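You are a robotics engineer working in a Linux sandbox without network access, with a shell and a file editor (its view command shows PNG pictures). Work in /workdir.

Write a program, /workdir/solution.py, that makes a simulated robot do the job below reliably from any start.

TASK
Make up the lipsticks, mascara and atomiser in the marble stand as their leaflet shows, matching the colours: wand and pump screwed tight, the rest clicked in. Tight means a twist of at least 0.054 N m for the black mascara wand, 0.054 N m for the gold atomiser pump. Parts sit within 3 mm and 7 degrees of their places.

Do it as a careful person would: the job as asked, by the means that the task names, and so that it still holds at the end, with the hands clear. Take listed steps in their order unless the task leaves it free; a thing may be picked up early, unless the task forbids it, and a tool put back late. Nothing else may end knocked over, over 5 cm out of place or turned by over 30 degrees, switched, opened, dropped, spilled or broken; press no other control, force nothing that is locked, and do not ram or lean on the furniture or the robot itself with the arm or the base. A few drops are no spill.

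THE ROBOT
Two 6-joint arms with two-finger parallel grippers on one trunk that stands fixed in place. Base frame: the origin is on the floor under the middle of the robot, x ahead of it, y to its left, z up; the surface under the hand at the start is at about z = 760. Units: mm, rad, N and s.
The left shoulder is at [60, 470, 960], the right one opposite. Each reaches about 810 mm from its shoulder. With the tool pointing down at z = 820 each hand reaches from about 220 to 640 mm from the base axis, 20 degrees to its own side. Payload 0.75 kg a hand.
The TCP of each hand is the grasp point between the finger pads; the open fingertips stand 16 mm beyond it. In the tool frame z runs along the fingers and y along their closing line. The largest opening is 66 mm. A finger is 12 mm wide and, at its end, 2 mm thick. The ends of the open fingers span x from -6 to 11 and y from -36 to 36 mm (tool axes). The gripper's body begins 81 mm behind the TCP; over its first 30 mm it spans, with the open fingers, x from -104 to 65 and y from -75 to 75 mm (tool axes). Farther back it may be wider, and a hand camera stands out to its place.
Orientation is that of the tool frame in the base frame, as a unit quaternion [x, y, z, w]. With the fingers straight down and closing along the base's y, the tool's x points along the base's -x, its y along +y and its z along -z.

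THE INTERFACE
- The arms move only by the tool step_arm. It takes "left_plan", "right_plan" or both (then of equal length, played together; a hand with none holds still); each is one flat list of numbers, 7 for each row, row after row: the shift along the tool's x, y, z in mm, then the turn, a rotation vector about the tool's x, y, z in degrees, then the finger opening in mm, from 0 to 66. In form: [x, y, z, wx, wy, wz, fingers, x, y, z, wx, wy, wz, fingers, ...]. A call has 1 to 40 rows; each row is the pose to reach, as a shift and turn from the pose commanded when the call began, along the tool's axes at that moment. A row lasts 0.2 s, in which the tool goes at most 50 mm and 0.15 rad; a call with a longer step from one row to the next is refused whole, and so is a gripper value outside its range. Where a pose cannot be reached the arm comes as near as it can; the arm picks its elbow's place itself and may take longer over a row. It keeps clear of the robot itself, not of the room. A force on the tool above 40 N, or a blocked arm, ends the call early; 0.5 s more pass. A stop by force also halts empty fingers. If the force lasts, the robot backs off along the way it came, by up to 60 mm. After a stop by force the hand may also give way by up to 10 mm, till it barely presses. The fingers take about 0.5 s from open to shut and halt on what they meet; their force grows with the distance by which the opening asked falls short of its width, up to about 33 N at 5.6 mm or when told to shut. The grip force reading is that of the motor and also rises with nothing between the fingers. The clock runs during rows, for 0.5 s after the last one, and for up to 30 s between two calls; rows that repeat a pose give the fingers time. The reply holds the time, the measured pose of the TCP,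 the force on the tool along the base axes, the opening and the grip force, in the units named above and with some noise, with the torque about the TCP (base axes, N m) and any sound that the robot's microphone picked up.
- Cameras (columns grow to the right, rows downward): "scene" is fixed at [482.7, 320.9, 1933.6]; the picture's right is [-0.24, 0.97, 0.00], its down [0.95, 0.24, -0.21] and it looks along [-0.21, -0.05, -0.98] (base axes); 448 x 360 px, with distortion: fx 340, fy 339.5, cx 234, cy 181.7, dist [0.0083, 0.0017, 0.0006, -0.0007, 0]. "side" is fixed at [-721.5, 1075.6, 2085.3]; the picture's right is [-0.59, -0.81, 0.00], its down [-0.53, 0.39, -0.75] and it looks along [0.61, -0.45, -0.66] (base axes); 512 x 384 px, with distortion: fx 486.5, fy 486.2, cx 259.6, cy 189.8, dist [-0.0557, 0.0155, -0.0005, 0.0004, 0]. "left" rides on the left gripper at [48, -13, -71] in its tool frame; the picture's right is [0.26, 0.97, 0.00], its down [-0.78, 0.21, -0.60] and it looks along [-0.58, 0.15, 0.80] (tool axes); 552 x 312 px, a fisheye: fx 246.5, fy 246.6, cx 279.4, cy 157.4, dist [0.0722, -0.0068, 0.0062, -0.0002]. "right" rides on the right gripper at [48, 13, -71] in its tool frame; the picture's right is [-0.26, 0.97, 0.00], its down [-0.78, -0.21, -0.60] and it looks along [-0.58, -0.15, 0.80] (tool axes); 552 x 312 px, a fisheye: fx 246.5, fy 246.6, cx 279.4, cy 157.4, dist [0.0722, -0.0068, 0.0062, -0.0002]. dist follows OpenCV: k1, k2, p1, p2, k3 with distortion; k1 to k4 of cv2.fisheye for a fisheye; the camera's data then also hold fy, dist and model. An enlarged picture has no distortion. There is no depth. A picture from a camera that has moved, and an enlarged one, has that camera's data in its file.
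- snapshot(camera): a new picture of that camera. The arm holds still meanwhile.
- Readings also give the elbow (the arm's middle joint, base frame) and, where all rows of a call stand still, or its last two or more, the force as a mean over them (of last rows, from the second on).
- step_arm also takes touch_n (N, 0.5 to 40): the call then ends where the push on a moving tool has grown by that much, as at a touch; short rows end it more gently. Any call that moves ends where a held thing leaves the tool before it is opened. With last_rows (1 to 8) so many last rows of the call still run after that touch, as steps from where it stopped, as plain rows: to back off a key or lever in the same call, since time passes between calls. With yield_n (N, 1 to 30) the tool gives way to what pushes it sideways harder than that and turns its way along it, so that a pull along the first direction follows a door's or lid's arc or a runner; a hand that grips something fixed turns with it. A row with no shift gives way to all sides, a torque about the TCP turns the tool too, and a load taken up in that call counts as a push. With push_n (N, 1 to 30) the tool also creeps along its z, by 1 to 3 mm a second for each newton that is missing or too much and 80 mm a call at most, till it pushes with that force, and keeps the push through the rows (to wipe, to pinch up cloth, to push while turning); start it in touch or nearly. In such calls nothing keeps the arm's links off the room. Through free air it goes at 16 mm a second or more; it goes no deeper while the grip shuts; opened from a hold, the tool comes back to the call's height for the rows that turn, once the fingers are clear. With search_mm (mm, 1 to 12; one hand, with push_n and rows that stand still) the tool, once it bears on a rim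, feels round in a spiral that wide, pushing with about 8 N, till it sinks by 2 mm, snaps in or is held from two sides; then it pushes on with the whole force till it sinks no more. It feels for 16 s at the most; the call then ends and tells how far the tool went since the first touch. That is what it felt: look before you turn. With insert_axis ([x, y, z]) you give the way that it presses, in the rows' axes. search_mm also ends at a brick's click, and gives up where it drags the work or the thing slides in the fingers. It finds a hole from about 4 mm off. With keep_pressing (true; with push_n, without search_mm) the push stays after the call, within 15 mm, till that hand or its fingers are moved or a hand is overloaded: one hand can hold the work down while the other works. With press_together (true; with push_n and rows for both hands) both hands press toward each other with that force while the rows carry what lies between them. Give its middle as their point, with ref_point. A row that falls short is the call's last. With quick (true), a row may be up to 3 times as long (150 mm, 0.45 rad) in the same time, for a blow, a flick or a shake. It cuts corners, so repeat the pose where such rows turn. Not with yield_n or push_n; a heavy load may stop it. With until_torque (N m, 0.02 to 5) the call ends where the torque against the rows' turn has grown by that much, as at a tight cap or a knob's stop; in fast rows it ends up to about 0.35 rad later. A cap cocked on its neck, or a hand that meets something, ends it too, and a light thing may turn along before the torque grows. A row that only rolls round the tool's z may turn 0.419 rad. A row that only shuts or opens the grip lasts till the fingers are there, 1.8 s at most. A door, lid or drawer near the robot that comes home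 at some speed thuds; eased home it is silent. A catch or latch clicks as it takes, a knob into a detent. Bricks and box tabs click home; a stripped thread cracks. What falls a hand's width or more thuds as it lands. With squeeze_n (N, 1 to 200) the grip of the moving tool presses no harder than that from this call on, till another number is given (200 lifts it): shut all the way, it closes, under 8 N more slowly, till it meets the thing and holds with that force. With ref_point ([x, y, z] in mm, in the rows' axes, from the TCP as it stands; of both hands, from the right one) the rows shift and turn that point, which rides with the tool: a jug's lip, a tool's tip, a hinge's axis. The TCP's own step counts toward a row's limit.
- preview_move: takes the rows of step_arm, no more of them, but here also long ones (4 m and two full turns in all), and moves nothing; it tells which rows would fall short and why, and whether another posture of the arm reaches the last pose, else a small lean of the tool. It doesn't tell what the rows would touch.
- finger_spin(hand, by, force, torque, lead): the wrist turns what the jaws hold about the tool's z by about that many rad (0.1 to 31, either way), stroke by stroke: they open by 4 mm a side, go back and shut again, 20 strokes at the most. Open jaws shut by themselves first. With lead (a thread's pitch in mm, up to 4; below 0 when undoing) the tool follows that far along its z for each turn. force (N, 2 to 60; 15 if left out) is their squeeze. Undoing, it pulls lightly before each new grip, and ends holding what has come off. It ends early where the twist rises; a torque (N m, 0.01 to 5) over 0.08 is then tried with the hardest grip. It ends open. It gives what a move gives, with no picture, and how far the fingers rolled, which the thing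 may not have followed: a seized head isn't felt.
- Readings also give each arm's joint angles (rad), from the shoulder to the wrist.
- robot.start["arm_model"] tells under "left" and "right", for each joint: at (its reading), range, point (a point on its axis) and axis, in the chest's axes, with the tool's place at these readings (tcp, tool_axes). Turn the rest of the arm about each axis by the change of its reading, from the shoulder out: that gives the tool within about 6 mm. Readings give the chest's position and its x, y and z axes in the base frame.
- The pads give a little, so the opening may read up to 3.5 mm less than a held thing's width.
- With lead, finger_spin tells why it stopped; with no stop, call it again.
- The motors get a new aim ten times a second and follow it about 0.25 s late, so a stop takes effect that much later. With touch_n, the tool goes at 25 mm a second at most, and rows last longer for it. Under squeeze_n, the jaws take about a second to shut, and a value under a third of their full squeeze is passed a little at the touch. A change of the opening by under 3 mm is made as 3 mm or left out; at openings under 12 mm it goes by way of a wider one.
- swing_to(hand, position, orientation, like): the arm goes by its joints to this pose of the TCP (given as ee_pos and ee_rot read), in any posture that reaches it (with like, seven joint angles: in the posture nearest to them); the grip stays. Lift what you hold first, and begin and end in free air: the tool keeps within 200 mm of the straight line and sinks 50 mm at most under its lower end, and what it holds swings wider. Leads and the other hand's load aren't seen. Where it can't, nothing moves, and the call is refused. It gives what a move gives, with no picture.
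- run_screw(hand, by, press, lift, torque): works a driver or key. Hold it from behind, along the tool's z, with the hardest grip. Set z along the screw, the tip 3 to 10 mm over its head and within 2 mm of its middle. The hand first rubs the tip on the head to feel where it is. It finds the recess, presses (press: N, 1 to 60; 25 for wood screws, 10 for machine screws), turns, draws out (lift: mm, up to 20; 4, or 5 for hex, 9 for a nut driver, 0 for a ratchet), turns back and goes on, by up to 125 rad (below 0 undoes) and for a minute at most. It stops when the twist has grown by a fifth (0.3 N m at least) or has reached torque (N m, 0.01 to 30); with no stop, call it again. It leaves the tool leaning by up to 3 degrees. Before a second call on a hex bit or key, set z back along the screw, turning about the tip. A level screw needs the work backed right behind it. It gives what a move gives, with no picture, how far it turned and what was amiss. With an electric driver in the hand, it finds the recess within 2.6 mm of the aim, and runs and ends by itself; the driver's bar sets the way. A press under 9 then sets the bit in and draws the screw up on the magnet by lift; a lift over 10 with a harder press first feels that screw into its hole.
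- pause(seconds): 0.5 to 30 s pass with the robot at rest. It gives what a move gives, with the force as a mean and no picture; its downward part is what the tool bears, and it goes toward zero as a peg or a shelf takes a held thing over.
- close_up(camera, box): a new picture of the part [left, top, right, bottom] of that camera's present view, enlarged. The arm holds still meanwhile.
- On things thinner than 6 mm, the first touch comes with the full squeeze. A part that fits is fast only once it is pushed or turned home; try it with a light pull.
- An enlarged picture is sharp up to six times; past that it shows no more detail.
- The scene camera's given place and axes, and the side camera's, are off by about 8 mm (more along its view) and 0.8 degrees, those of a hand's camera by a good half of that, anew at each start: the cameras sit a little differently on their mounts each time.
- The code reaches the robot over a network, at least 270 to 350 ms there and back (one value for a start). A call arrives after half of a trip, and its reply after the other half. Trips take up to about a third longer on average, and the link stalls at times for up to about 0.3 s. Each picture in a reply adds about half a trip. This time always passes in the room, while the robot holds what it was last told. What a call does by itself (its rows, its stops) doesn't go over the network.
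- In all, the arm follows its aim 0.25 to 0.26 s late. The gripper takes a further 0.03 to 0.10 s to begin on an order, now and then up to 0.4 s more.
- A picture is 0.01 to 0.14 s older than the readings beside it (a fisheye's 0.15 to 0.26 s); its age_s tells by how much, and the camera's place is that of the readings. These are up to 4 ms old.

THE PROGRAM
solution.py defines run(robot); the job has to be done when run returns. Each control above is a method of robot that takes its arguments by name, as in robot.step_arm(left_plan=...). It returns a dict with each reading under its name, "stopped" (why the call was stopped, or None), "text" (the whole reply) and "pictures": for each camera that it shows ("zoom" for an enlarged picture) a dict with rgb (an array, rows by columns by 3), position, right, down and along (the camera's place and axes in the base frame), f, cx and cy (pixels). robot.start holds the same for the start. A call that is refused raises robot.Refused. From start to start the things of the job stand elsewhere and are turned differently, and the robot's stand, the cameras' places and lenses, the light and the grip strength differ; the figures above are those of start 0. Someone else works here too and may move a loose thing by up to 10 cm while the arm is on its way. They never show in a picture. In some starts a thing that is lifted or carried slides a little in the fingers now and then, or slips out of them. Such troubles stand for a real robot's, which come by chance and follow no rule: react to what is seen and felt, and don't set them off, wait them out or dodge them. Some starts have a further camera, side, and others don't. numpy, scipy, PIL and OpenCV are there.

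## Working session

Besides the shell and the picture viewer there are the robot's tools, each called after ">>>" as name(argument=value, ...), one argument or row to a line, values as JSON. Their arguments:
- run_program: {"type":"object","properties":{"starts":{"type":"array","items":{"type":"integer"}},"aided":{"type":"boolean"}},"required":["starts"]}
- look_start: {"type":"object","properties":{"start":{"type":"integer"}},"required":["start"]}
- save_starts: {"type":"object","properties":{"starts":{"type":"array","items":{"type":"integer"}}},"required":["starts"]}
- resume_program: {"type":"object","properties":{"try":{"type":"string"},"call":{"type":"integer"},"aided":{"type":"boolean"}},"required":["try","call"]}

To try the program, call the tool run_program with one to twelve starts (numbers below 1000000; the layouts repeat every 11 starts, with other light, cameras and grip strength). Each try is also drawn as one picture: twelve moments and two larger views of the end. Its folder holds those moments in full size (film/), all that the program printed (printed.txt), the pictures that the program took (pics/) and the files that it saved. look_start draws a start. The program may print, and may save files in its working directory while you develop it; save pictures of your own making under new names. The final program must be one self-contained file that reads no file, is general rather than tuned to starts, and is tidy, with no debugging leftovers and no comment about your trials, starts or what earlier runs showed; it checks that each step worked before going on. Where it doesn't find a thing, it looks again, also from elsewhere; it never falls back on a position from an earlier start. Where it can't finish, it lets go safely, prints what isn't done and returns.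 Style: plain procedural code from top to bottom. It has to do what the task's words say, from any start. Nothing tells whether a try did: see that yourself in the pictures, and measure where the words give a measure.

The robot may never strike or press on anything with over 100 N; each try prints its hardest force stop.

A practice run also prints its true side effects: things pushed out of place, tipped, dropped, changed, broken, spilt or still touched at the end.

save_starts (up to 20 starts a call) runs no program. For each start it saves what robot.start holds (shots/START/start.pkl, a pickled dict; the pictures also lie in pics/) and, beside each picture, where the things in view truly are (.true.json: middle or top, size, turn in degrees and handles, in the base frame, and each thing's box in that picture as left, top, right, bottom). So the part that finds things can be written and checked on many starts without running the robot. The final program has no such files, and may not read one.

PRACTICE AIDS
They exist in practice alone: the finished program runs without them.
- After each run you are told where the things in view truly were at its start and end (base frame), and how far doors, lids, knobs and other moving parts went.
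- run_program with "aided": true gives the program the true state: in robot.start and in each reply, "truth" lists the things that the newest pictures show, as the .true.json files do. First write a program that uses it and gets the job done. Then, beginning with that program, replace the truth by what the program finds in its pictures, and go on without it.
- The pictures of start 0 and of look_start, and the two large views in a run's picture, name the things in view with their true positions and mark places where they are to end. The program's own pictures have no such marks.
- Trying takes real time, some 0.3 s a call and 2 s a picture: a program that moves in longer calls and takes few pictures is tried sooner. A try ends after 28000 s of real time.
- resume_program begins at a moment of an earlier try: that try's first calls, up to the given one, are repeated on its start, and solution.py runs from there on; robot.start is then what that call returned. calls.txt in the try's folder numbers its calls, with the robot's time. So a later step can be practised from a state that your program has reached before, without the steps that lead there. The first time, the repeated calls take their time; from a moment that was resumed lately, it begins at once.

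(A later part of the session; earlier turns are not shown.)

View /workdir/runs/015_start0/film.png

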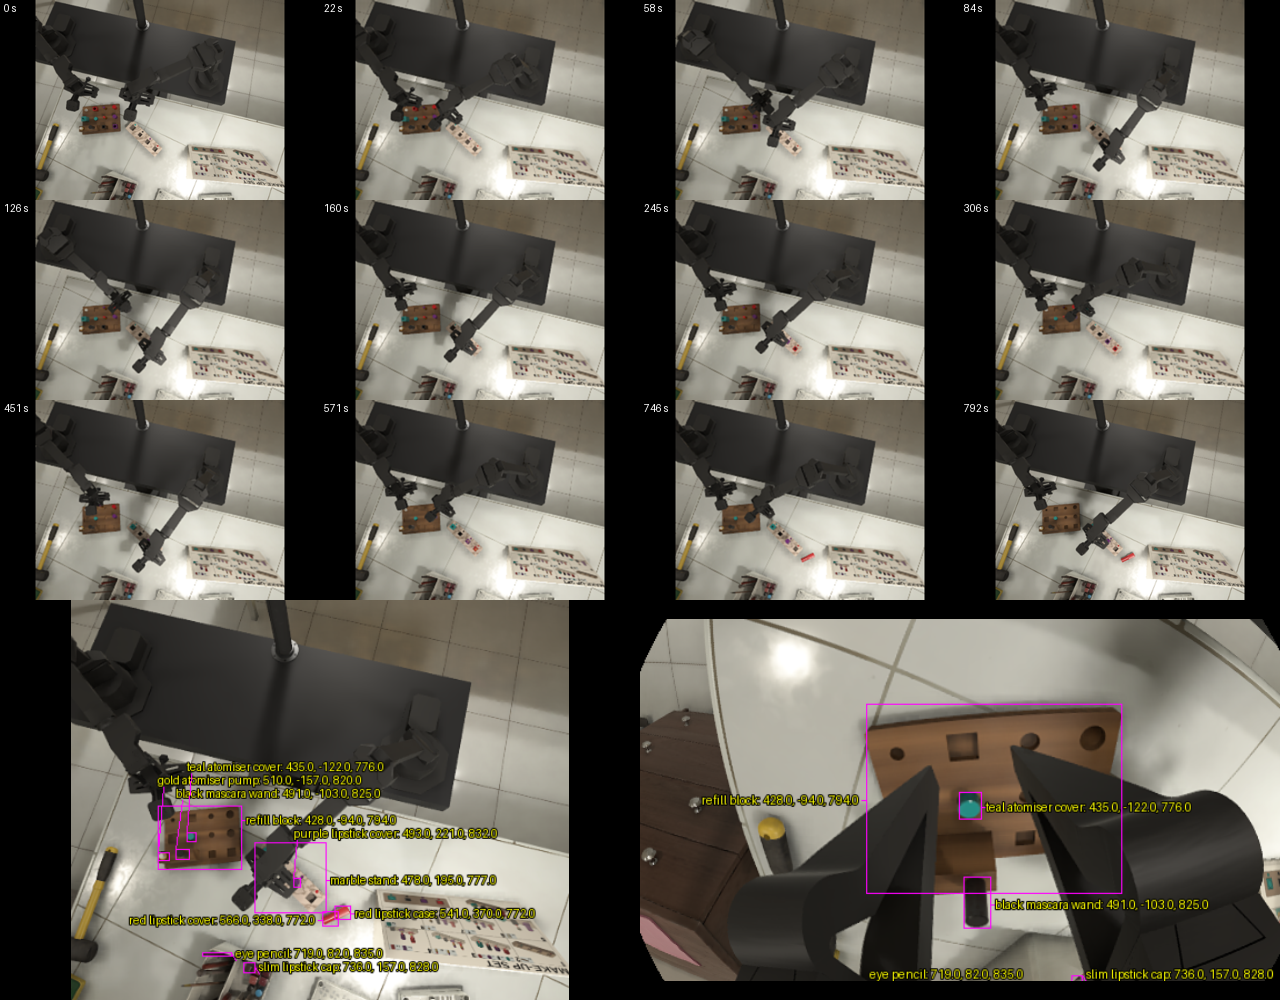

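```bash
cd /workdir/src; wc -l *.py; cat build.sh; cat 10_head.py 20_geometry.py
```

```text
   74 10_head.py
  141 20_geometry.py
  128 30_shapes.py
  249 40_vision.py
  119 50_motion.py
  197 60_steps.py
   53 hooks.py
    9 x1.py
   16 x2.py
  986 total
#!/bin/sh
# usage: build.sh [extra dev files]
cd /workdir/src && cat [1-9]0_*.py "$@" > /workdir/solution.py && cat [1-9]0_*.py > /workdir/dev/core.py
"""Makes up the lipsticks, the mascara and the atomiser in the marble stand.

The right hand reaches the refill block and the left hand the stand, so each part is passed from one to the other.
Everything is measured by fitting the outlines of the known shapes to the hand cameras' pictures; one Kalman filter
holds the places of all things together with the errors of the arms' joint readings. Units: mm, rad, N.
"""
from types import SimpleNamespace

import cv2
import numpy as np
from scipy.spatial import ConvexHull
from scipy.spatial.transform import Rotation

# ---------------------------------------------------------------- the things

TABLE_Z = 760.0
HANDS = ('left', 'right')


def tier(half, bottom, top, colour, corner=None, half_y=None, at=(0, 0)):
    """An upright prism: round, or a rectangle with rounded corners."""
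    return SimpleNamespace(half=np.array([half, half_y or half], float), bottom=bottom, top=top, colour=colour,
                           round=corner is None, corner=half if corner is None else corner, at=np.array(at, float))


def lipstick(colour):
    return {f'{colour} case': [tier(12, 0, 12, colour, corner=0.2), tier(12, 12, 38, colour, corner=3)],
            f'{colour} refill': [tier(7.9, 0, 42, 'gold'), tier(6.0, 42, 60, colour)],
            f'{colour} cover': [tier(11.2, 0, 43, colour)]}


SHAPES = {
    'block': [tier(112, 0, 13, 'wood', corner=6, half_y=85), tier(50, 13, 68, 'wood', corner=0.5, half_y=16, at=(58, 56))],
    'stand': [tier(120, 0, 34, 'marble', corner=8, half_y=32)],
    **lipstick('red'), **lipstick('purple'),
    'barrel': [tier(9.85, 0, 60, 'black', corner=1.5)],
    'neck': [tier(5.5, 0, 12, 'white'), tier(7.4, 12, 20, 'white')],
    'wand': [tier(3.0, 0, 48, 'black'), tier(10.3, 48, 90, 'black')],
    'flask': [tier(14, 0, 52, 'teal', corner=1.5), tier(7.17, 52, 62, 'teal')],
    'pump': [tier(2.0, 0, 44, 'white'), tier(10.4, 44, 58, 'gold'), tier(6.37, 58, 73, 'white')],
    'teal cover': [tier(10.3, 0, 22, 'teal')],
}
BORES = {'red case': 8.3, 'purple case': 8.3, 'barrel': 5.65, 'neck': 4.7, 'flask': 5.3}
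POCKETS = {'red cover': (-87, -60, 5), 'purple refill': (-29, -60, 5), 'red case': (29, -60, 5), 'neck': (87, -60, 5),
           'purple cover': (-87, -2, 5), 'red refill': (-29, -2, 5), 'teal cover': (29, -2, 5), 'flask': (87, -2, 5),
           'purple case': (-87, 56, 5), 'barrel': (-29, 56, 5), 'wand': (29, 56, 20), 'pump': (87, 56, 24)}
SOCKETS = {'red': (-90, 12.4), 'purple': (-30, 12.4), 'black': (30, 10.4), 'teal': (90, 14.4)}  # place, half width
DOT_Y, DOT_RADIUS = -23, 4.9

# ---------------------------------------------------------------- the robot

MOUNTS = {'left': ((48, -12.6, -71.45), (-0.54396, -0.41853, 1.2637)),  # the cameras in their tool frames
          'right': ((48, 12.6, -71.45), (-0.44845, -0.58215, 1.75987))}
JOINTS = [0, 1, 3, 4, 5, 6]  # the third reading belongs to no joint
FRICTION = np.array([.004, .012, .006, .002, .002, .004])  # how far each joint trails its command
SAG = np.array([0, .021, .005, 0, .002, 0])
OFFSET_SPREAD = np.array([.015, .02, .025, .03, .04, .03])  # the joints' true angles less their readings
PLAY_SPREAD = np.array([.0008, .001, .001, .003, .003, .003])  # the part of that which changes with each move
ELBOW_BENT = 0.65  # a straighter arm moves too roughly
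TIP_Z = 15.0
WIDEST = 66.0
PLINTH_X, PLINTH_Z = 200.0, 838.0  # the front and the top of what the robot stands on

# The filter keeps six error terms for each of these.
SLOTS = {name: slice(6 * i, 6 * i + 6) for i, name in enumerate([*HANDS, 'left play', 'right play', *SHAPES])}
TERMS = 6 * len(SLOTS)

world = SimpleNamespace()


class Trouble(Exception):
    """A step that could not be done."""


# ---------------------------------------------------------------- geometry

def rigid(shift=(0, 0, 0), turn=(0, 0, 0)):
    pose = np.eye(4)
    pose[:3, :3] = cv2.Rodrigues(np.array(turn, float))[0]
    pose[:3, 3] = shift
    return pose


def upright(place, yaw=0.0):
    return rigid(place, (0, 0, yaw))


def inverse(pose):
    result = np.eye(4)
    result[:3, :3] = pose[:3, :3].T
    result[:3, 3] = -pose[:3, :3].T @ pose[:3, 3]
    return result


def carry(pose, points):
    return np.asarray(points, float) @ pose[:3, :3].T + pose[:3, 3]


def turn_of(matrix):
    return Rotation.from_matrix(matrix[:3, :3]).as_rotvec()


def yaw_of(pose):
    return np.arctan2(pose[1, 0] - pose[0, 1], pose[0, 0] + pose[1, 1])


def lean_of(pose):
    return np.arccos(np.clip(pose[2, 2], -1, 1))


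def difference(goal, pose):
    """The shift and the turn, in base axes, that lead from pose to goal."""
    return np.r_[goal[:3, 3] - pose[:3, 3], turn_of(goal[:3, :3] @ pose[:3, :3].T)]


def raised(pose, height):
    return rigid((0, 0, height)) @ pose


def pointing(place, yaw=0.0, tilt=0.0):
    """A tool pose with the fingers down, leaning by tilt toward the direction yaw, the camera behind them."""
    return upright(place, yaw) @ rigid(turn=(0, np.pi - tilt, 0))


def forward(hand, angles):
    """The tool's pose at these joint angles, and each joint's twist about the base's origin."""
    arm = world.arms[hand]
    chain, twists = np.eye(4), np.zeros((6, 6))
    for j in range(6):
        axis, point = chain[:3, :3] @ arm.axes[j], carry(chain, arm.points[j])
        twists[:, j] = np.r_[np.cross(point, axis), axis]
        link = rigid(turn=arm.axes[j] * (angles[j] - arm.zero[j]))
        link[:3, 3] = arm.points[j] - link[:3, :3] @ arm.points[j]
        chain = chain @ link
    return chain @ arm.tool, twists


def solve_joints(hand, goal, angles, free=range(6), weights=(1, 1, 1, 200, 200, 200)):
    """The joint angles near the given ones that bring the tool nearest to goal, and by how much they miss it."""
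    angles, free, weights = np.array(angles), list(free), np.array(weights, float)
    for _ in range(40):
        pose, twists = forward(hand, angles)
        twists[:3] += np.cross(twists[3:].T, pose[:3, 3]).T
        error, rows = difference(goal, pose) * weights, twists[:, free] * weights[:, None]
        step = np.linalg.solve(rows.T @ rows + 4 * np.eye(len(free)), rows.T @ error)
        angles[free] += step * min(1, 0.3 / (np.abs(step).max() + 1e-12))
        if np.abs(step).max() < 1e-5:
            break
    return angles, np.linalg.norm(error)


# ---------------------------------------------------------------- what is believed to be where

def true_angles(hand):
    arm = world.arms[hand]
    return arm.angles + arm.offsets + arm.play


def frame(name):
    """The pose of a hand or a thing, and the twist that each of the filter's terms gives it."""
    twists = np.zeros((6, TERMS))
    if name == 'table':
        return rigid((0, 0, TABLE_Z)), twists
    if name in HANDS:
        pose, joint_twists = forward(name, true_angles(name))
        twists[:, SLOTS[name]] = twists[:, SLOTS[name + ' play']] = joint_twists
        return pose, twists
    holder, local = world.places[name]
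    pose, twists = frame(holder)
    pose = pose @ local
    axes = pose[:3, :3]
    twists[:, SLOTS[name]] = np.block([[axes, np.cross(pose[:3, 3], axes.T).T], [np.zeros((3, 3)), axes]])
    return pose, twists


def pose_of(name):
    return frame(name)[0]


def doubt(name, spread, pivot=0.0):
    """Forgets how well a pose was known. Its turns are doubted about the height pivot on its axis."""
    lever = np.eye(6)
    lever[0, 4], lever[1, 3] = -pivot, pivot
    world.cov[SLOTS[name], :] = world.cov[:, SLOTS[name]] = 0
    world.cov[SLOTS[name], SLOTS[name]] = lever @ np.diag(np.square(spread)) @ lever.T


def put(name, holder, local, spread, pivot=0.0):
    world.places[name] = (holder, local)
    doubt(name, spread, pivot)


def correct(terms):
    for hand, arm in world.arms.items():
        arm.offsets = arm.offsets + terms[SLOTS[hand]]
        arm.play = arm.play + terms[SLOTS[hand + ' play']]
    for name, (holder, local) in world.places.items():
        world.places[name] = (holder, local @ rigid(*terms[SLOTS[name]].reshape(2, 3)))


def remember():
    return dict(world.places), world.cov.copy(), {hand: (arm.offsets, arm.play) for hand, arm in world.arms.items()}


def recall(belief):
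    world.places, world.cov = dict(belief[0]), belief[1].copy()
    for hand, arm in world.arms.items():
        arm.offsets, arm.play = belief[2][hand]


def group(name):
    """A thing and all that it holds."""
    return [name] + [part for child, (holder, _) in world.places.items() if holder == name for part in group(child)]
```

```bash
cd /workdir/src; cat 30_shapes.py 40_vision.py
```

```text
# ---------------------------------------------------------------- outlines and solids
# An outline is an array with a row for each point: its place, then the direction of the edge there.

def line(start, end, count):
    start, end = np.array(start, float), np.array(end, float)
    along = (np.arange(count)[:, None] + 0.5) / count
    return np.hstack([start + (end - start) * along, np.tile((end - start) / np.linalg.norm(end - start), (count, 1))])


def circle(centre, radius, z):
    angles = np.linspace(0, 2 * np.pi, max(16, int(3 * radius)), endpoint=False)
    cos, sin = np.cos(angles), np.sin(angles)
    return np.column_stack([centre[0] + radius * cos, centre[1] + radius * sin, z + 0 * cos, -sin, cos, 0 * cos])


def rectangle(centre, half, z, corner):
    sides = []
    for along, across in ((0, 1), (1, 0)):
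        run, out = np.eye(3)[along] * (half[along] - corner - 0.5), np.eye(3)[across] * half[across]
        count = int(2 * np.sqrt(half[along]))
        sides += [line(np.r_[centre, z] + side - run, np.r_[centre, z] + side + run, count + count // 2)
                  for side in (out, -out)]
    return np.vstack(sides)


def silhouette(prism, eye):
    angles = (np.arange(4)[:, None] + np.linspace(0, 1, 13)) * np.pi / 2
    corners = np.array([[1, 1], [-1, 1], [-1, -1], [1, -1]])[:, None] * (prism.half - prism.corner)
    around = (corners + prism.corner * np.stack([np.cos(angles), np.sin(angles)], -1)).reshape(-1, 2) + prism.at
    ahead, rays = prism.at - eye[:2], around - eye[:2]
    bearing = np.arctan2(ahead[0] * rays[:, 1] - ahead[1] * rays[:, 0], rays @ ahead)
    count = int(np.clip((prism.top - prism.bottom) / 2.5, 3, 14))
    return np.vstack([line((*around[i], prism.bottom + 1), (*around[i], prism.top - 1), count)
                      for i in (bearing.argmin(), bearing.argmax())])


def outline(name, eye):
    """The edges of a thing in its own frame, for an eye at that place."""
    pieces = []
    for prism in SHAPES[name]:
        ends = [prism.top] if name in ('block', 'stand') else [prism.bottom, prism.top]
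        pieces += [circle(prism.at, prism.half[0], z) if prism.round else rectangle(prism.at, prism.half, z, prism.corner)
                   for z in ends]
        if prism.bottom > 0 or name not in ('block', 'stand'):
            pieces.append(silhouette(prism, eye))
    top = SHAPES[name][-1].top
    if name in BORES:
        pieces.append(circle((0, 0), BORES[name], top))
    if name == 'stand':
        for x, half in SOCKETS.values():
            pieces += [rectangle((x, 0), (half, half), top, 1), circle((x, DOT_Y), DOT_RADIUS, top)]
    return np.vstack(pieces)


def planes(prism):
    """The half spaces that bound a prism, a little inside its faces."""
    angles = np.arange(16) * np.pi / 8
    normals = np.column_stack([np.cos(angles), np.sin(angles)])
    reach = np.abs(normals) @ (prism.half - prism.corner) + 0.98 * prism.corner + normals @ prism.at - 0.25
    return np.vstack([np.column_stack([normals, np.zeros(16), -reach]),
                      [0, 0, 1, 0.25 - prism.top], [0, 0, -1, 0.25 + prism.bottom]])


def gripper_pieces(gap):
    """The gripper as frustums along its z: (x from, x to, y from, y to, z) at each end. The fingers come first."""
    finger = [((-1.2, 9, 0, 2.1, TIP_Z), (-18, 18, 4.5, 21.5, -30)), ((-18, 18, 4.5, 21.5, -30), (-28, 28, 4, 25, -38)),
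              ((-28, 28, 4, 25, -38), (-28, 28, 5, 25, -80))]
    pieces = [[(x0, x1, side * (gap / 2 + y0), side * (gap / 2 + y1), z) for x0, x1, y0, y1, z in piece]
              for piece in finger for side in (1, -1)]
    boxes = [(-30, 30, -75, 75, -70, -105), (-45, 20, -40, 40, -105, -200), (-125, -45, -22, 22, -90, -150),
             (36, 65, -28, 28, -58, -86)]
    return pieces + [[(*box[:4], box[4]), (*box[:4], box[5])] for box in boxes]


def finger_solids(gap):
    solids = []
    for piece in gripper_pieces(gap)[:6]:
        corners = [(x, y, z) for x0, x1, y0, y1, z in piece for x in (x0, x1) for y in (y0, y1)]
        solids.append(np.unique(ConvexHull(corners).equations.round(6), axis=0) - [0, 0, 0, 1.2])
    return solids


def finger_outline(gap):
    """The edges of the two fingers that the hand's own camera sees sharply."""
    y = gap / 2 - 0.06
    return np.vstack([line(np.multiply(start, (1, side, 1)), np.multiply(end, (1, side, 1)), count)
                      for side in (1, -1) for start, end, count in (
                          ((7.59, y, 15.04), (-0.2, y, 15.04), 10),
                          ((-1.72, y + 0.15, 13.54), (-15.73, y + 4.03, -24.96), 20),
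                          ((8.8, y + 2.62, 13.84), (15.0, y + 15.96, -16.96), 20))])


def hidden(eye, points, solids):
    """Which of the points lie behind or in one of the convex solids."""
    result = np.zeros(len(points), bool)
    for solid in solids:
        start, slope = solid[:, :3] @ eye + solid[:, 3], (points - eye) @ solid[:, :3].T
        crossing = -start / np.where(np.abs(slope) < 1e-9, 1e-9, slope)
        result |= np.where(slope <= -1e-9, crossing, 0).max(1) < np.where(slope > -1e-9, crossing, 1).min(1).clip(None, 1)
    return result


def distance_to(name, points):
    """How far the points, given in the base frame, lie outside a thing."""
    local = carry(inverse(pose_of(name)), points)
    distances = []
    for prism in SHAPES[name]:
        beyond = np.abs(local[:, :2] - prism.at) - (prism.half - prism.corner)
        aside = np.linalg.norm(beyond.clip(0), axis=1) - prism.corner
        distances.append(np.maximum(aside, np.maximum(local[:, 2] - prism.top, prism.bottom - local[:, 2])))
    return np.min(distances, axis=0)


def clearance(tool, gap, ignore):
    """The room that the gripper has at this pose. The body's counts half, as its shape is known less well."""
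    steps = np.linspace(0, 1, 7)
    pieces = []
    for near, far in np.array(gripper_pieces(gap), float):
        slices = near + (far - near) * steps[:, None]
        pieces.append([(x0 + (x1 - x0) * a, y0 + (y1 - y0) * b, z)
                       for x0, x1, y0, y1, z in slices for a in steps for b in np.linspace(0, 1, 2 + int(abs(y1 - y0) / 10))])
    points = carry(tool, np.vstack(pieces))
    furniture = [points[:, 2] - TABLE_Z, np.maximum(points[:, 0] - PLINTH_X, points[:, 2] - PLINTH_Z)]
    room = np.min(furniture + [distance_to(name, points) for name in world.places if name not in ignore], axis=0)
    room[sum(map(len, pieces[:2])):] /= 2
    return room.min()


# ---------------------------------------------------------------- fitting outlines to a picture

def project(view, points):
    """The pixels of points given in the camera's frame."""
    x, y, z = np.moveaxis(points, -1, 0)
    if view.get('model') == 'fisheye':
        radius = np.hypot(x, y) + 1e-9
        angle = np.arctan2(radius, z)
        scale = angle * np.polyval([*view['dist'][3::-1], 1], angle ** 2) / radius
    else:
        scale = 1 / np.maximum(z, 1e-3)
    return np.stack([view['cx'] + view['f'] * x * scale, view['cy'] + view.get('fy', view['f']) * y * scale], -1)


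def in_picture(view, pixels, margin=3):
    height, width = view['rgb'].shape[:2]
    return np.all((pixels > margin) & (pixels < np.array([width, height]) - 1 - margin), axis=-1)


def sample(image, pixels):
    pixels = pixels.astype(np.float32)
    return cv2.remap(image, pixels[..., 0], pixels[..., 1], cv2.INTER_LINEAR, borderMode=cv2.BORDER_REPLICATE)


def camera_of(hand):
    return pose_of(hand) @ world.arms[hand].mount


def edge_pixels(view, points, directions):
    """For edge points in the camera's frame: their pixels, the edges' normals there, and the pixels' derivatives."""
    pixels = project(view, points)
    slopes = np.stack([(project(view, points + 0.01 * step) - pixels) / 0.01 for step in np.eye(3)], -1)
    tangents = np.einsum('nij,nj->ni', slopes, directions)
    normals = tangents[:, ::-1] * [1, -1] / (np.linalg.norm(tangents, axis=1, keepdims=True) + 1e-12)
    return pixels, normals, slopes


def blocked(view, points):
    """Which of the points, given in the base frame, are hidden from the camera by a thing or a finger."""
    eye = camera_of(view['hand'])[:3, 3]
    solids = {name: [planes(prism) for prism in SHAPES[name]] for name in world.places}
    solids.update({hand: finger_solids(arm.gap) for hand, arm in world.arms.items()})
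    result = np.zeros(len(points), bool)
    for name, pieces in solids.items():
        local = inverse(pose_of(name))
        result |= hidden(carry(local, eye), carry(local, points), pieces)
    return result


def expected_edges(view, names):
    """The edge points of these things that the view should show, and how they move with the filter's terms."""
    tool, tool_twists = frame(view['hand'])
    camera = tool @ world.arms[view['hand']].mount
    frames = [frame(name) for name in names]
    outlines = [outline(name, carry(inverse(pose), camera[:3, 3])) for name, (pose, _) in zip(names, frames)]
    owners = np.repeat(np.arange(len(names)), [len(edges) for edges in outlines])
    points = np.vstack([carry(pose, edges[:, :3]) for edges, (pose, _) in zip(outlines, frames)])
    directions = np.vstack([edges[:, 3:] @ pose[:3, :3].T for edges, (pose, _) in zip(outlines, frames)])
    pixels, normals, slopes = edge_pixels(view, carry(inverse(camera), points), directions @ camera[:3, :3])
    seen = in_picture(view, pixels)
    seen[seen] = ~blocked(view, points[seen])
    slopes = slopes[seen] @ camera[:3, :3].T
    by_twist = np.concatenate([slopes, np.cross(points[seen, None], slopes)], axis=2)
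    moves = by_twist @ np.array([twists - tool_twists for _, twists in frames])[owners[seen]]
    return SimpleNamespace(pixels=pixels[seen], normals=normals[seen], moves=moves, owners=owners[seen])


def find_edges(view, pixels, normals, reach):
    """How far along each normal the nearest strong edge lies, and how strong it is."""
    steps = np.arange(-reach - 1, reach + 1.01, 0.5)
    along = normals[:, ::-1] * [1, -1]
    profile = sum(sample(view['smooth'], (pixels + k * along)[:, None] + steps[:, None] * normals[:, None])
                  for k in (-1, 0, 1)) / 3
    slope = np.linalg.norm(profile[:, 2:] - profile[:, :-2], axis=2)
    peaks = slope[:, 1:-1] * (slope[:, 1:-1] >= slope[:, :-2]) * (slope[:, 1:-1] > slope[:, 2:])
    best = (peaks * np.exp(-0.7 * (steps[2:-2] / reach) ** 2)).argmax(1)
    before, peak, after = (slope[np.arange(len(best)), best + k] for k in range(3))
    refined = 0.25 * (before - after) / np.minimum(before - 2 * peak + after, -1e-6)
    return steps[best + 2] + refined.clip(-0.5, 0.5), np.where(peaks.max(1) > 0, peak, 0)


def search_edges(view, names, spread):
    """The filter's terms that lay the outlines best on the picture's edges, moving them by about spread pixels."""
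    edges = expected_edges(view, names)
    if len(edges.pixels) < 10:
        return np.zeros(TERMS)
    keep = slice(None, None, 1 + len(edges.pixels) // 300)
    pixels, normals, moves = edges.pixels[keep], edges.normals[keep], edges.moves[keep]
    root = np.linalg.cholesky(world.cov)
    _, sizes, modes = np.linalg.svd(moves.reshape(-1, TERMS) @ root / np.sqrt(len(pixels)), full_matrices=False)
    modes = root @ modes[:8].T * np.minimum(1, spread * view['zoom'] / (sizes[:8] + 1e-9))
    moves = (moves @ modes).astype(np.float32)
    doubled = np.column_stack([normals[:, 0] ** 2 - normals[:, 1] ** 2, 2 * normals[:, 0] * normals[:, 1]])
    dx, dy = (cv2.Sobel(cv2.GaussianBlur(view['smooth'], (0, 0), 0.8), -1, *order) / 8 for order in ((1, 0), (0, 1)))
    grain = np.dstack([(dx * dx - dy * dy).sum(2), 2 * (dx * dy).sum(2)]) / ((dx * dx + dy * dy).sum(2) + 15)[..., None]
    random = np.random.default_rng(0)
    best = np.zeros((1, 8))
    for scatter, blur, count in ((1.2, 2.0, 4000), (0.5, 1.5, 1500), (0.3, 1.0, 1500), (0.15, 1.0, 1500), (0.08, 0.5, 1500)):
        trials = np.vstack([best, best[random.integers(len(best), size=count)] + random.normal(0, scatter, (count, 8))])
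        places = pixels + (moves @ trials.T.astype(np.float32)).transpose(2, 0, 1)
        found = sample(cv2.GaussianBlur(grain, (0, 0), blur * view['zoom']), places)
        scores = np.einsum('tnk,nk->t', found, doubled) / len(pixels) - 0.002 * (trials ** 2).sum(1)
        best = trials[np.argsort(-scores)[:30]]
    return modes @ best[0]


def fit(view, names, spread=0):
    """Corrects the belief by the view. Gives, for each thing, the share of its outline that lies on an edge."""
    total = search_edges(view, names, spread) if spread else np.zeros(TERMS)
    correct(total)
    prior = np.linalg.inv(world.cov)
    for reach in np.array([4, 3, 2, 1.5, 1.5]) * view['zoom']:
        edges = expected_edges(view, names)
        if len(edges.pixels) < 10:
            return dict.fromkeys([*names, 'all'], 0.0)
        offsets, strengths = find_edges(view, edges.pixels, edges.normals, reach)
        rows = np.einsum('ni,nik->nk', edges.normals, edges.moves)
        step = np.zeros(TERMS)
        for power in (1, 1, 2, 2):
            misfits = offsets - rows @ step
            weights = np.clip(strengths / 6, 0, 1) ** 2 / (1 + (misfits / (0.3 * reach)) ** 2) ** power / view['zoom'] ** 2
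            information = prior + (rows.T * weights) @ rows
            step = np.linalg.solve(information, (rows.T * weights) @ offsets - prior @ total)
        correct(step)
        total = total + step
    world.cov = np.linalg.inv(information)
    world.cov = (world.cov + world.cov.T) / 2
    good = (np.abs(offsets - rows @ step) < 0.6 * view['zoom']) & (strengths > 2.5)
    shares = {name: good[edges.owners == i].sum() / max(12, np.sum(edges.owners == i)) for i, name in enumerate(names)}
    return {**shares, 'all': good.sum() / max(30, len(good))}


def as_view(picture, hand):
    smooth = cv2.GaussianBlur(picture['rgb'].astype(np.float32), (0, 0), 0.7)
    return {**picture, 'hand': hand, 'smooth': smooth, 'zoom': max(1.0, np.sqrt(picture['f'] / 250))}


def calibrate_mount(hand, views):
    """Finds how the camera sits on its hand from views of the empty fingers, each given with their gap."""
    nominal = inverse(rigid(*MOUNTS[hand]))
    across = np.arange(-9, 9.1)
    shifts = np.stack(np.meshgrid(across, across, np.arange(-14, 14.1, 2)), -1).reshape(-1, 3)
    scores = 0
    for view, gap in views:
        edges = finger_outline(gap)
        points = carry(nominal, edges[:, :3])
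        pixels, normals, _ = edge_pixels(view, points, edges[:, 3:] @ nominal[:3, :3].T)
        outward = pixels - np.repeat(pixels.reshape(2, -1, 2).mean(1), len(pixels) // 2, axis=0)
        normals *= np.sign((outward * normals).sum(1))[:, None]
        light, places = np.log(view['smooth'].max(2) + 15), project(view, points + shifts[:, None])
        scores += np.clip(sample(light, places + 2 * normals) - sample(light, places - 2 * normals), -0.5, 0.6).mean(1)
    error, prior = np.r_[shifts[scores.argmax()], 0, 0, 0], 1 / np.square([3, 3, 5, .005, .005, .005])
    for reach in (4, 3, 2, 2, 2):
        to_camera = rigid(error[:3], error[3:]) @ nominal
        information, pull = np.diag(prior), -prior * error
        for view, gap in views:
            edges = finger_outline(gap)
            points = carry(to_camera, edges[:, :3])
            pixels, normals, slopes = edge_pixels(view, points, edges[:, 3:] @ to_camera[:3, :3].T)
            offsets, strengths = find_edges(view, pixels, normals, reach)
            weights = (np.clip(strengths / 10, 0, 1) / (1 + (offsets / (0.4 * reach)) ** 2)) ** 2
            rows = np.einsum('ni,nik->nk', normals, slopes)
            rows = np.hstack([rows, np.cross(points, rows)])
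            information += (rows.T * weights) @ rows
            pull += (rows.T * weights) @ offsets
        error += np.linalg.solve(information, pull)
    world.arms[hand].mount = inverse(rigid(error[:3], error[3:]) @ nominal)


# ---------------------------------------------------------------- finding things by their colours

def colour_masks(view):
    """Where the view shows each colour, judged against the white table."""
    image = view['smooth']
    dimmest = image.min(2)
    low, high = np.percentile(dimmest[dimmest > 0.3 * np.percentile(dimmest, 97)], [40, 90])
    white = np.median(image[(dimmest >= low) & (dimmest <= high)], axis=0)
    hue, saturation, value = cv2.split(cv2.cvtColor(image / white.astype(np.float32), cv2.COLOR_RGB2HSV))

    def near(middle, width):
        return np.abs((hue - middle + 180) % 360 - 180) < width

    return {'white': (saturation < .08) & (value > .55),
            'marble': near(20, 28) & (saturation >= .08) & (saturation < .33) & (value > .5),
            'wood': near(26, 14) & (saturation >= .33) & (value > .12),
            'black': (value < .33) & (saturation * value < .06),
            'gold': near(40, 12) & (saturation > .45) & (value > .3),
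            'red': near(356, 14) & (saturation > .45) & (value > .2),
            'purple': near(283, 30) & (saturation > .25) & (saturation * value > .08),
            'teal': near(178, 22) & (saturation > .3) & (saturation * value > .1)}


def colour_probes(name):
    """Points in the frame of the block or the stand, with the colour expected there and a weight."""
    base = SHAPES[name][0]
    rim = [rectangle((0, 0), base.half + margin, base.top, 0)[::2, :3] for margin in (-6, 10)]
    probes = [(point, base.colour, 1.0) for point in rim[0]] + [(point, base.colour, -1.0) for point in rim[1]]
    if name == 'stand':
        for colour, (x, _) in SOCKETS.items():
            probes += [((x, DOT_Y, base.top), colour, 4.0), ((x, 0, base.top), 'white', -2.0)]
    for part in group(name)[1:]:
        prism = SHAPES[part][-1]
        inside = carry(inverse(pose_of(name)) @ pose_of(part), (0, 0, prism.top - 8))
        probes.append((inside, prism.colour, 4.0))
    return probes


def colour_search(view, probes, yaws, count):
    """The places and turns on the table at which the probes meet their colours best."""
    cell, margin = 4.0, 40
    camera = camera_of(view['hand'])
    grid = np.stack(np.meshgrid(np.arange(60, 900, cell), np.arange(-540, 620, cell), indexing='ij'), -1)
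    masks, layers = colour_masks(view), {}
    for point, colour, _ in probes:
        key = (colour, round(point[2] / 4) * 4)
        if key not in layers:
            pixels = project(view, carry(inverse(camera), np.dstack([grid, np.full(grid.shape[:2], TABLE_Z + key[1])])))
            layer = sample(masks[colour].astype(np.float32), pixels) * in_picture(view, pixels)
            layers[key] = cv2.GaussianBlur(layer.astype(np.float32), (0, 0), 0.8)
    rows, columns = np.subtract(grid.shape[:2], 2 * margin)
    scores = np.zeros((len(yaws), rows, columns), np.float32)
    for score, yaw in zip(scores, yaws):
        turned = carry(upright((0, 0, 0), yaw), [point for point, _, _ in probes])
        for (i, j), (point, colour, weight) in zip(np.round(turned[:, :2] / cell).astype(int) + margin, probes):
            score += weight * layers[colour, round(point[2] / 4) * 4][i:i + rows, j:j + columns]
    found = []
    for _ in range(count):
        k, i, j = np.unravel_index(scores.argmax(), scores.shape)
        found.append(upright((*grid[i + margin, j + margin], 0), yaws[k]))
        scores[np.cos(yaws - yaws[k]) > np.cos(0.3), max(0, i - 4):i + 5, max(0, j - 4):j + 5] = -np.inf
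    return found


def find_fixture(view, name):
    """Looks for the block or the stand anywhere in the view. Tells whether it was found."""
    before, best = remember(), (0.0, None)
    for local in colour_search(view, colour_probes(name), np.radians(np.arange(0, 360, 4)), 4):
        put(name, 'table', local, (30, 30, 0.5, .001, .001, 0.2))
        share = fit(view, group(name), spread=4)['all']
        if share > best[0]:
            best = (share, remember())
        recall(before)
        if share > 0.65:
            break
    if best[0] > 0.45:
        recall(best[1])
    return best[0] > 0.45
```

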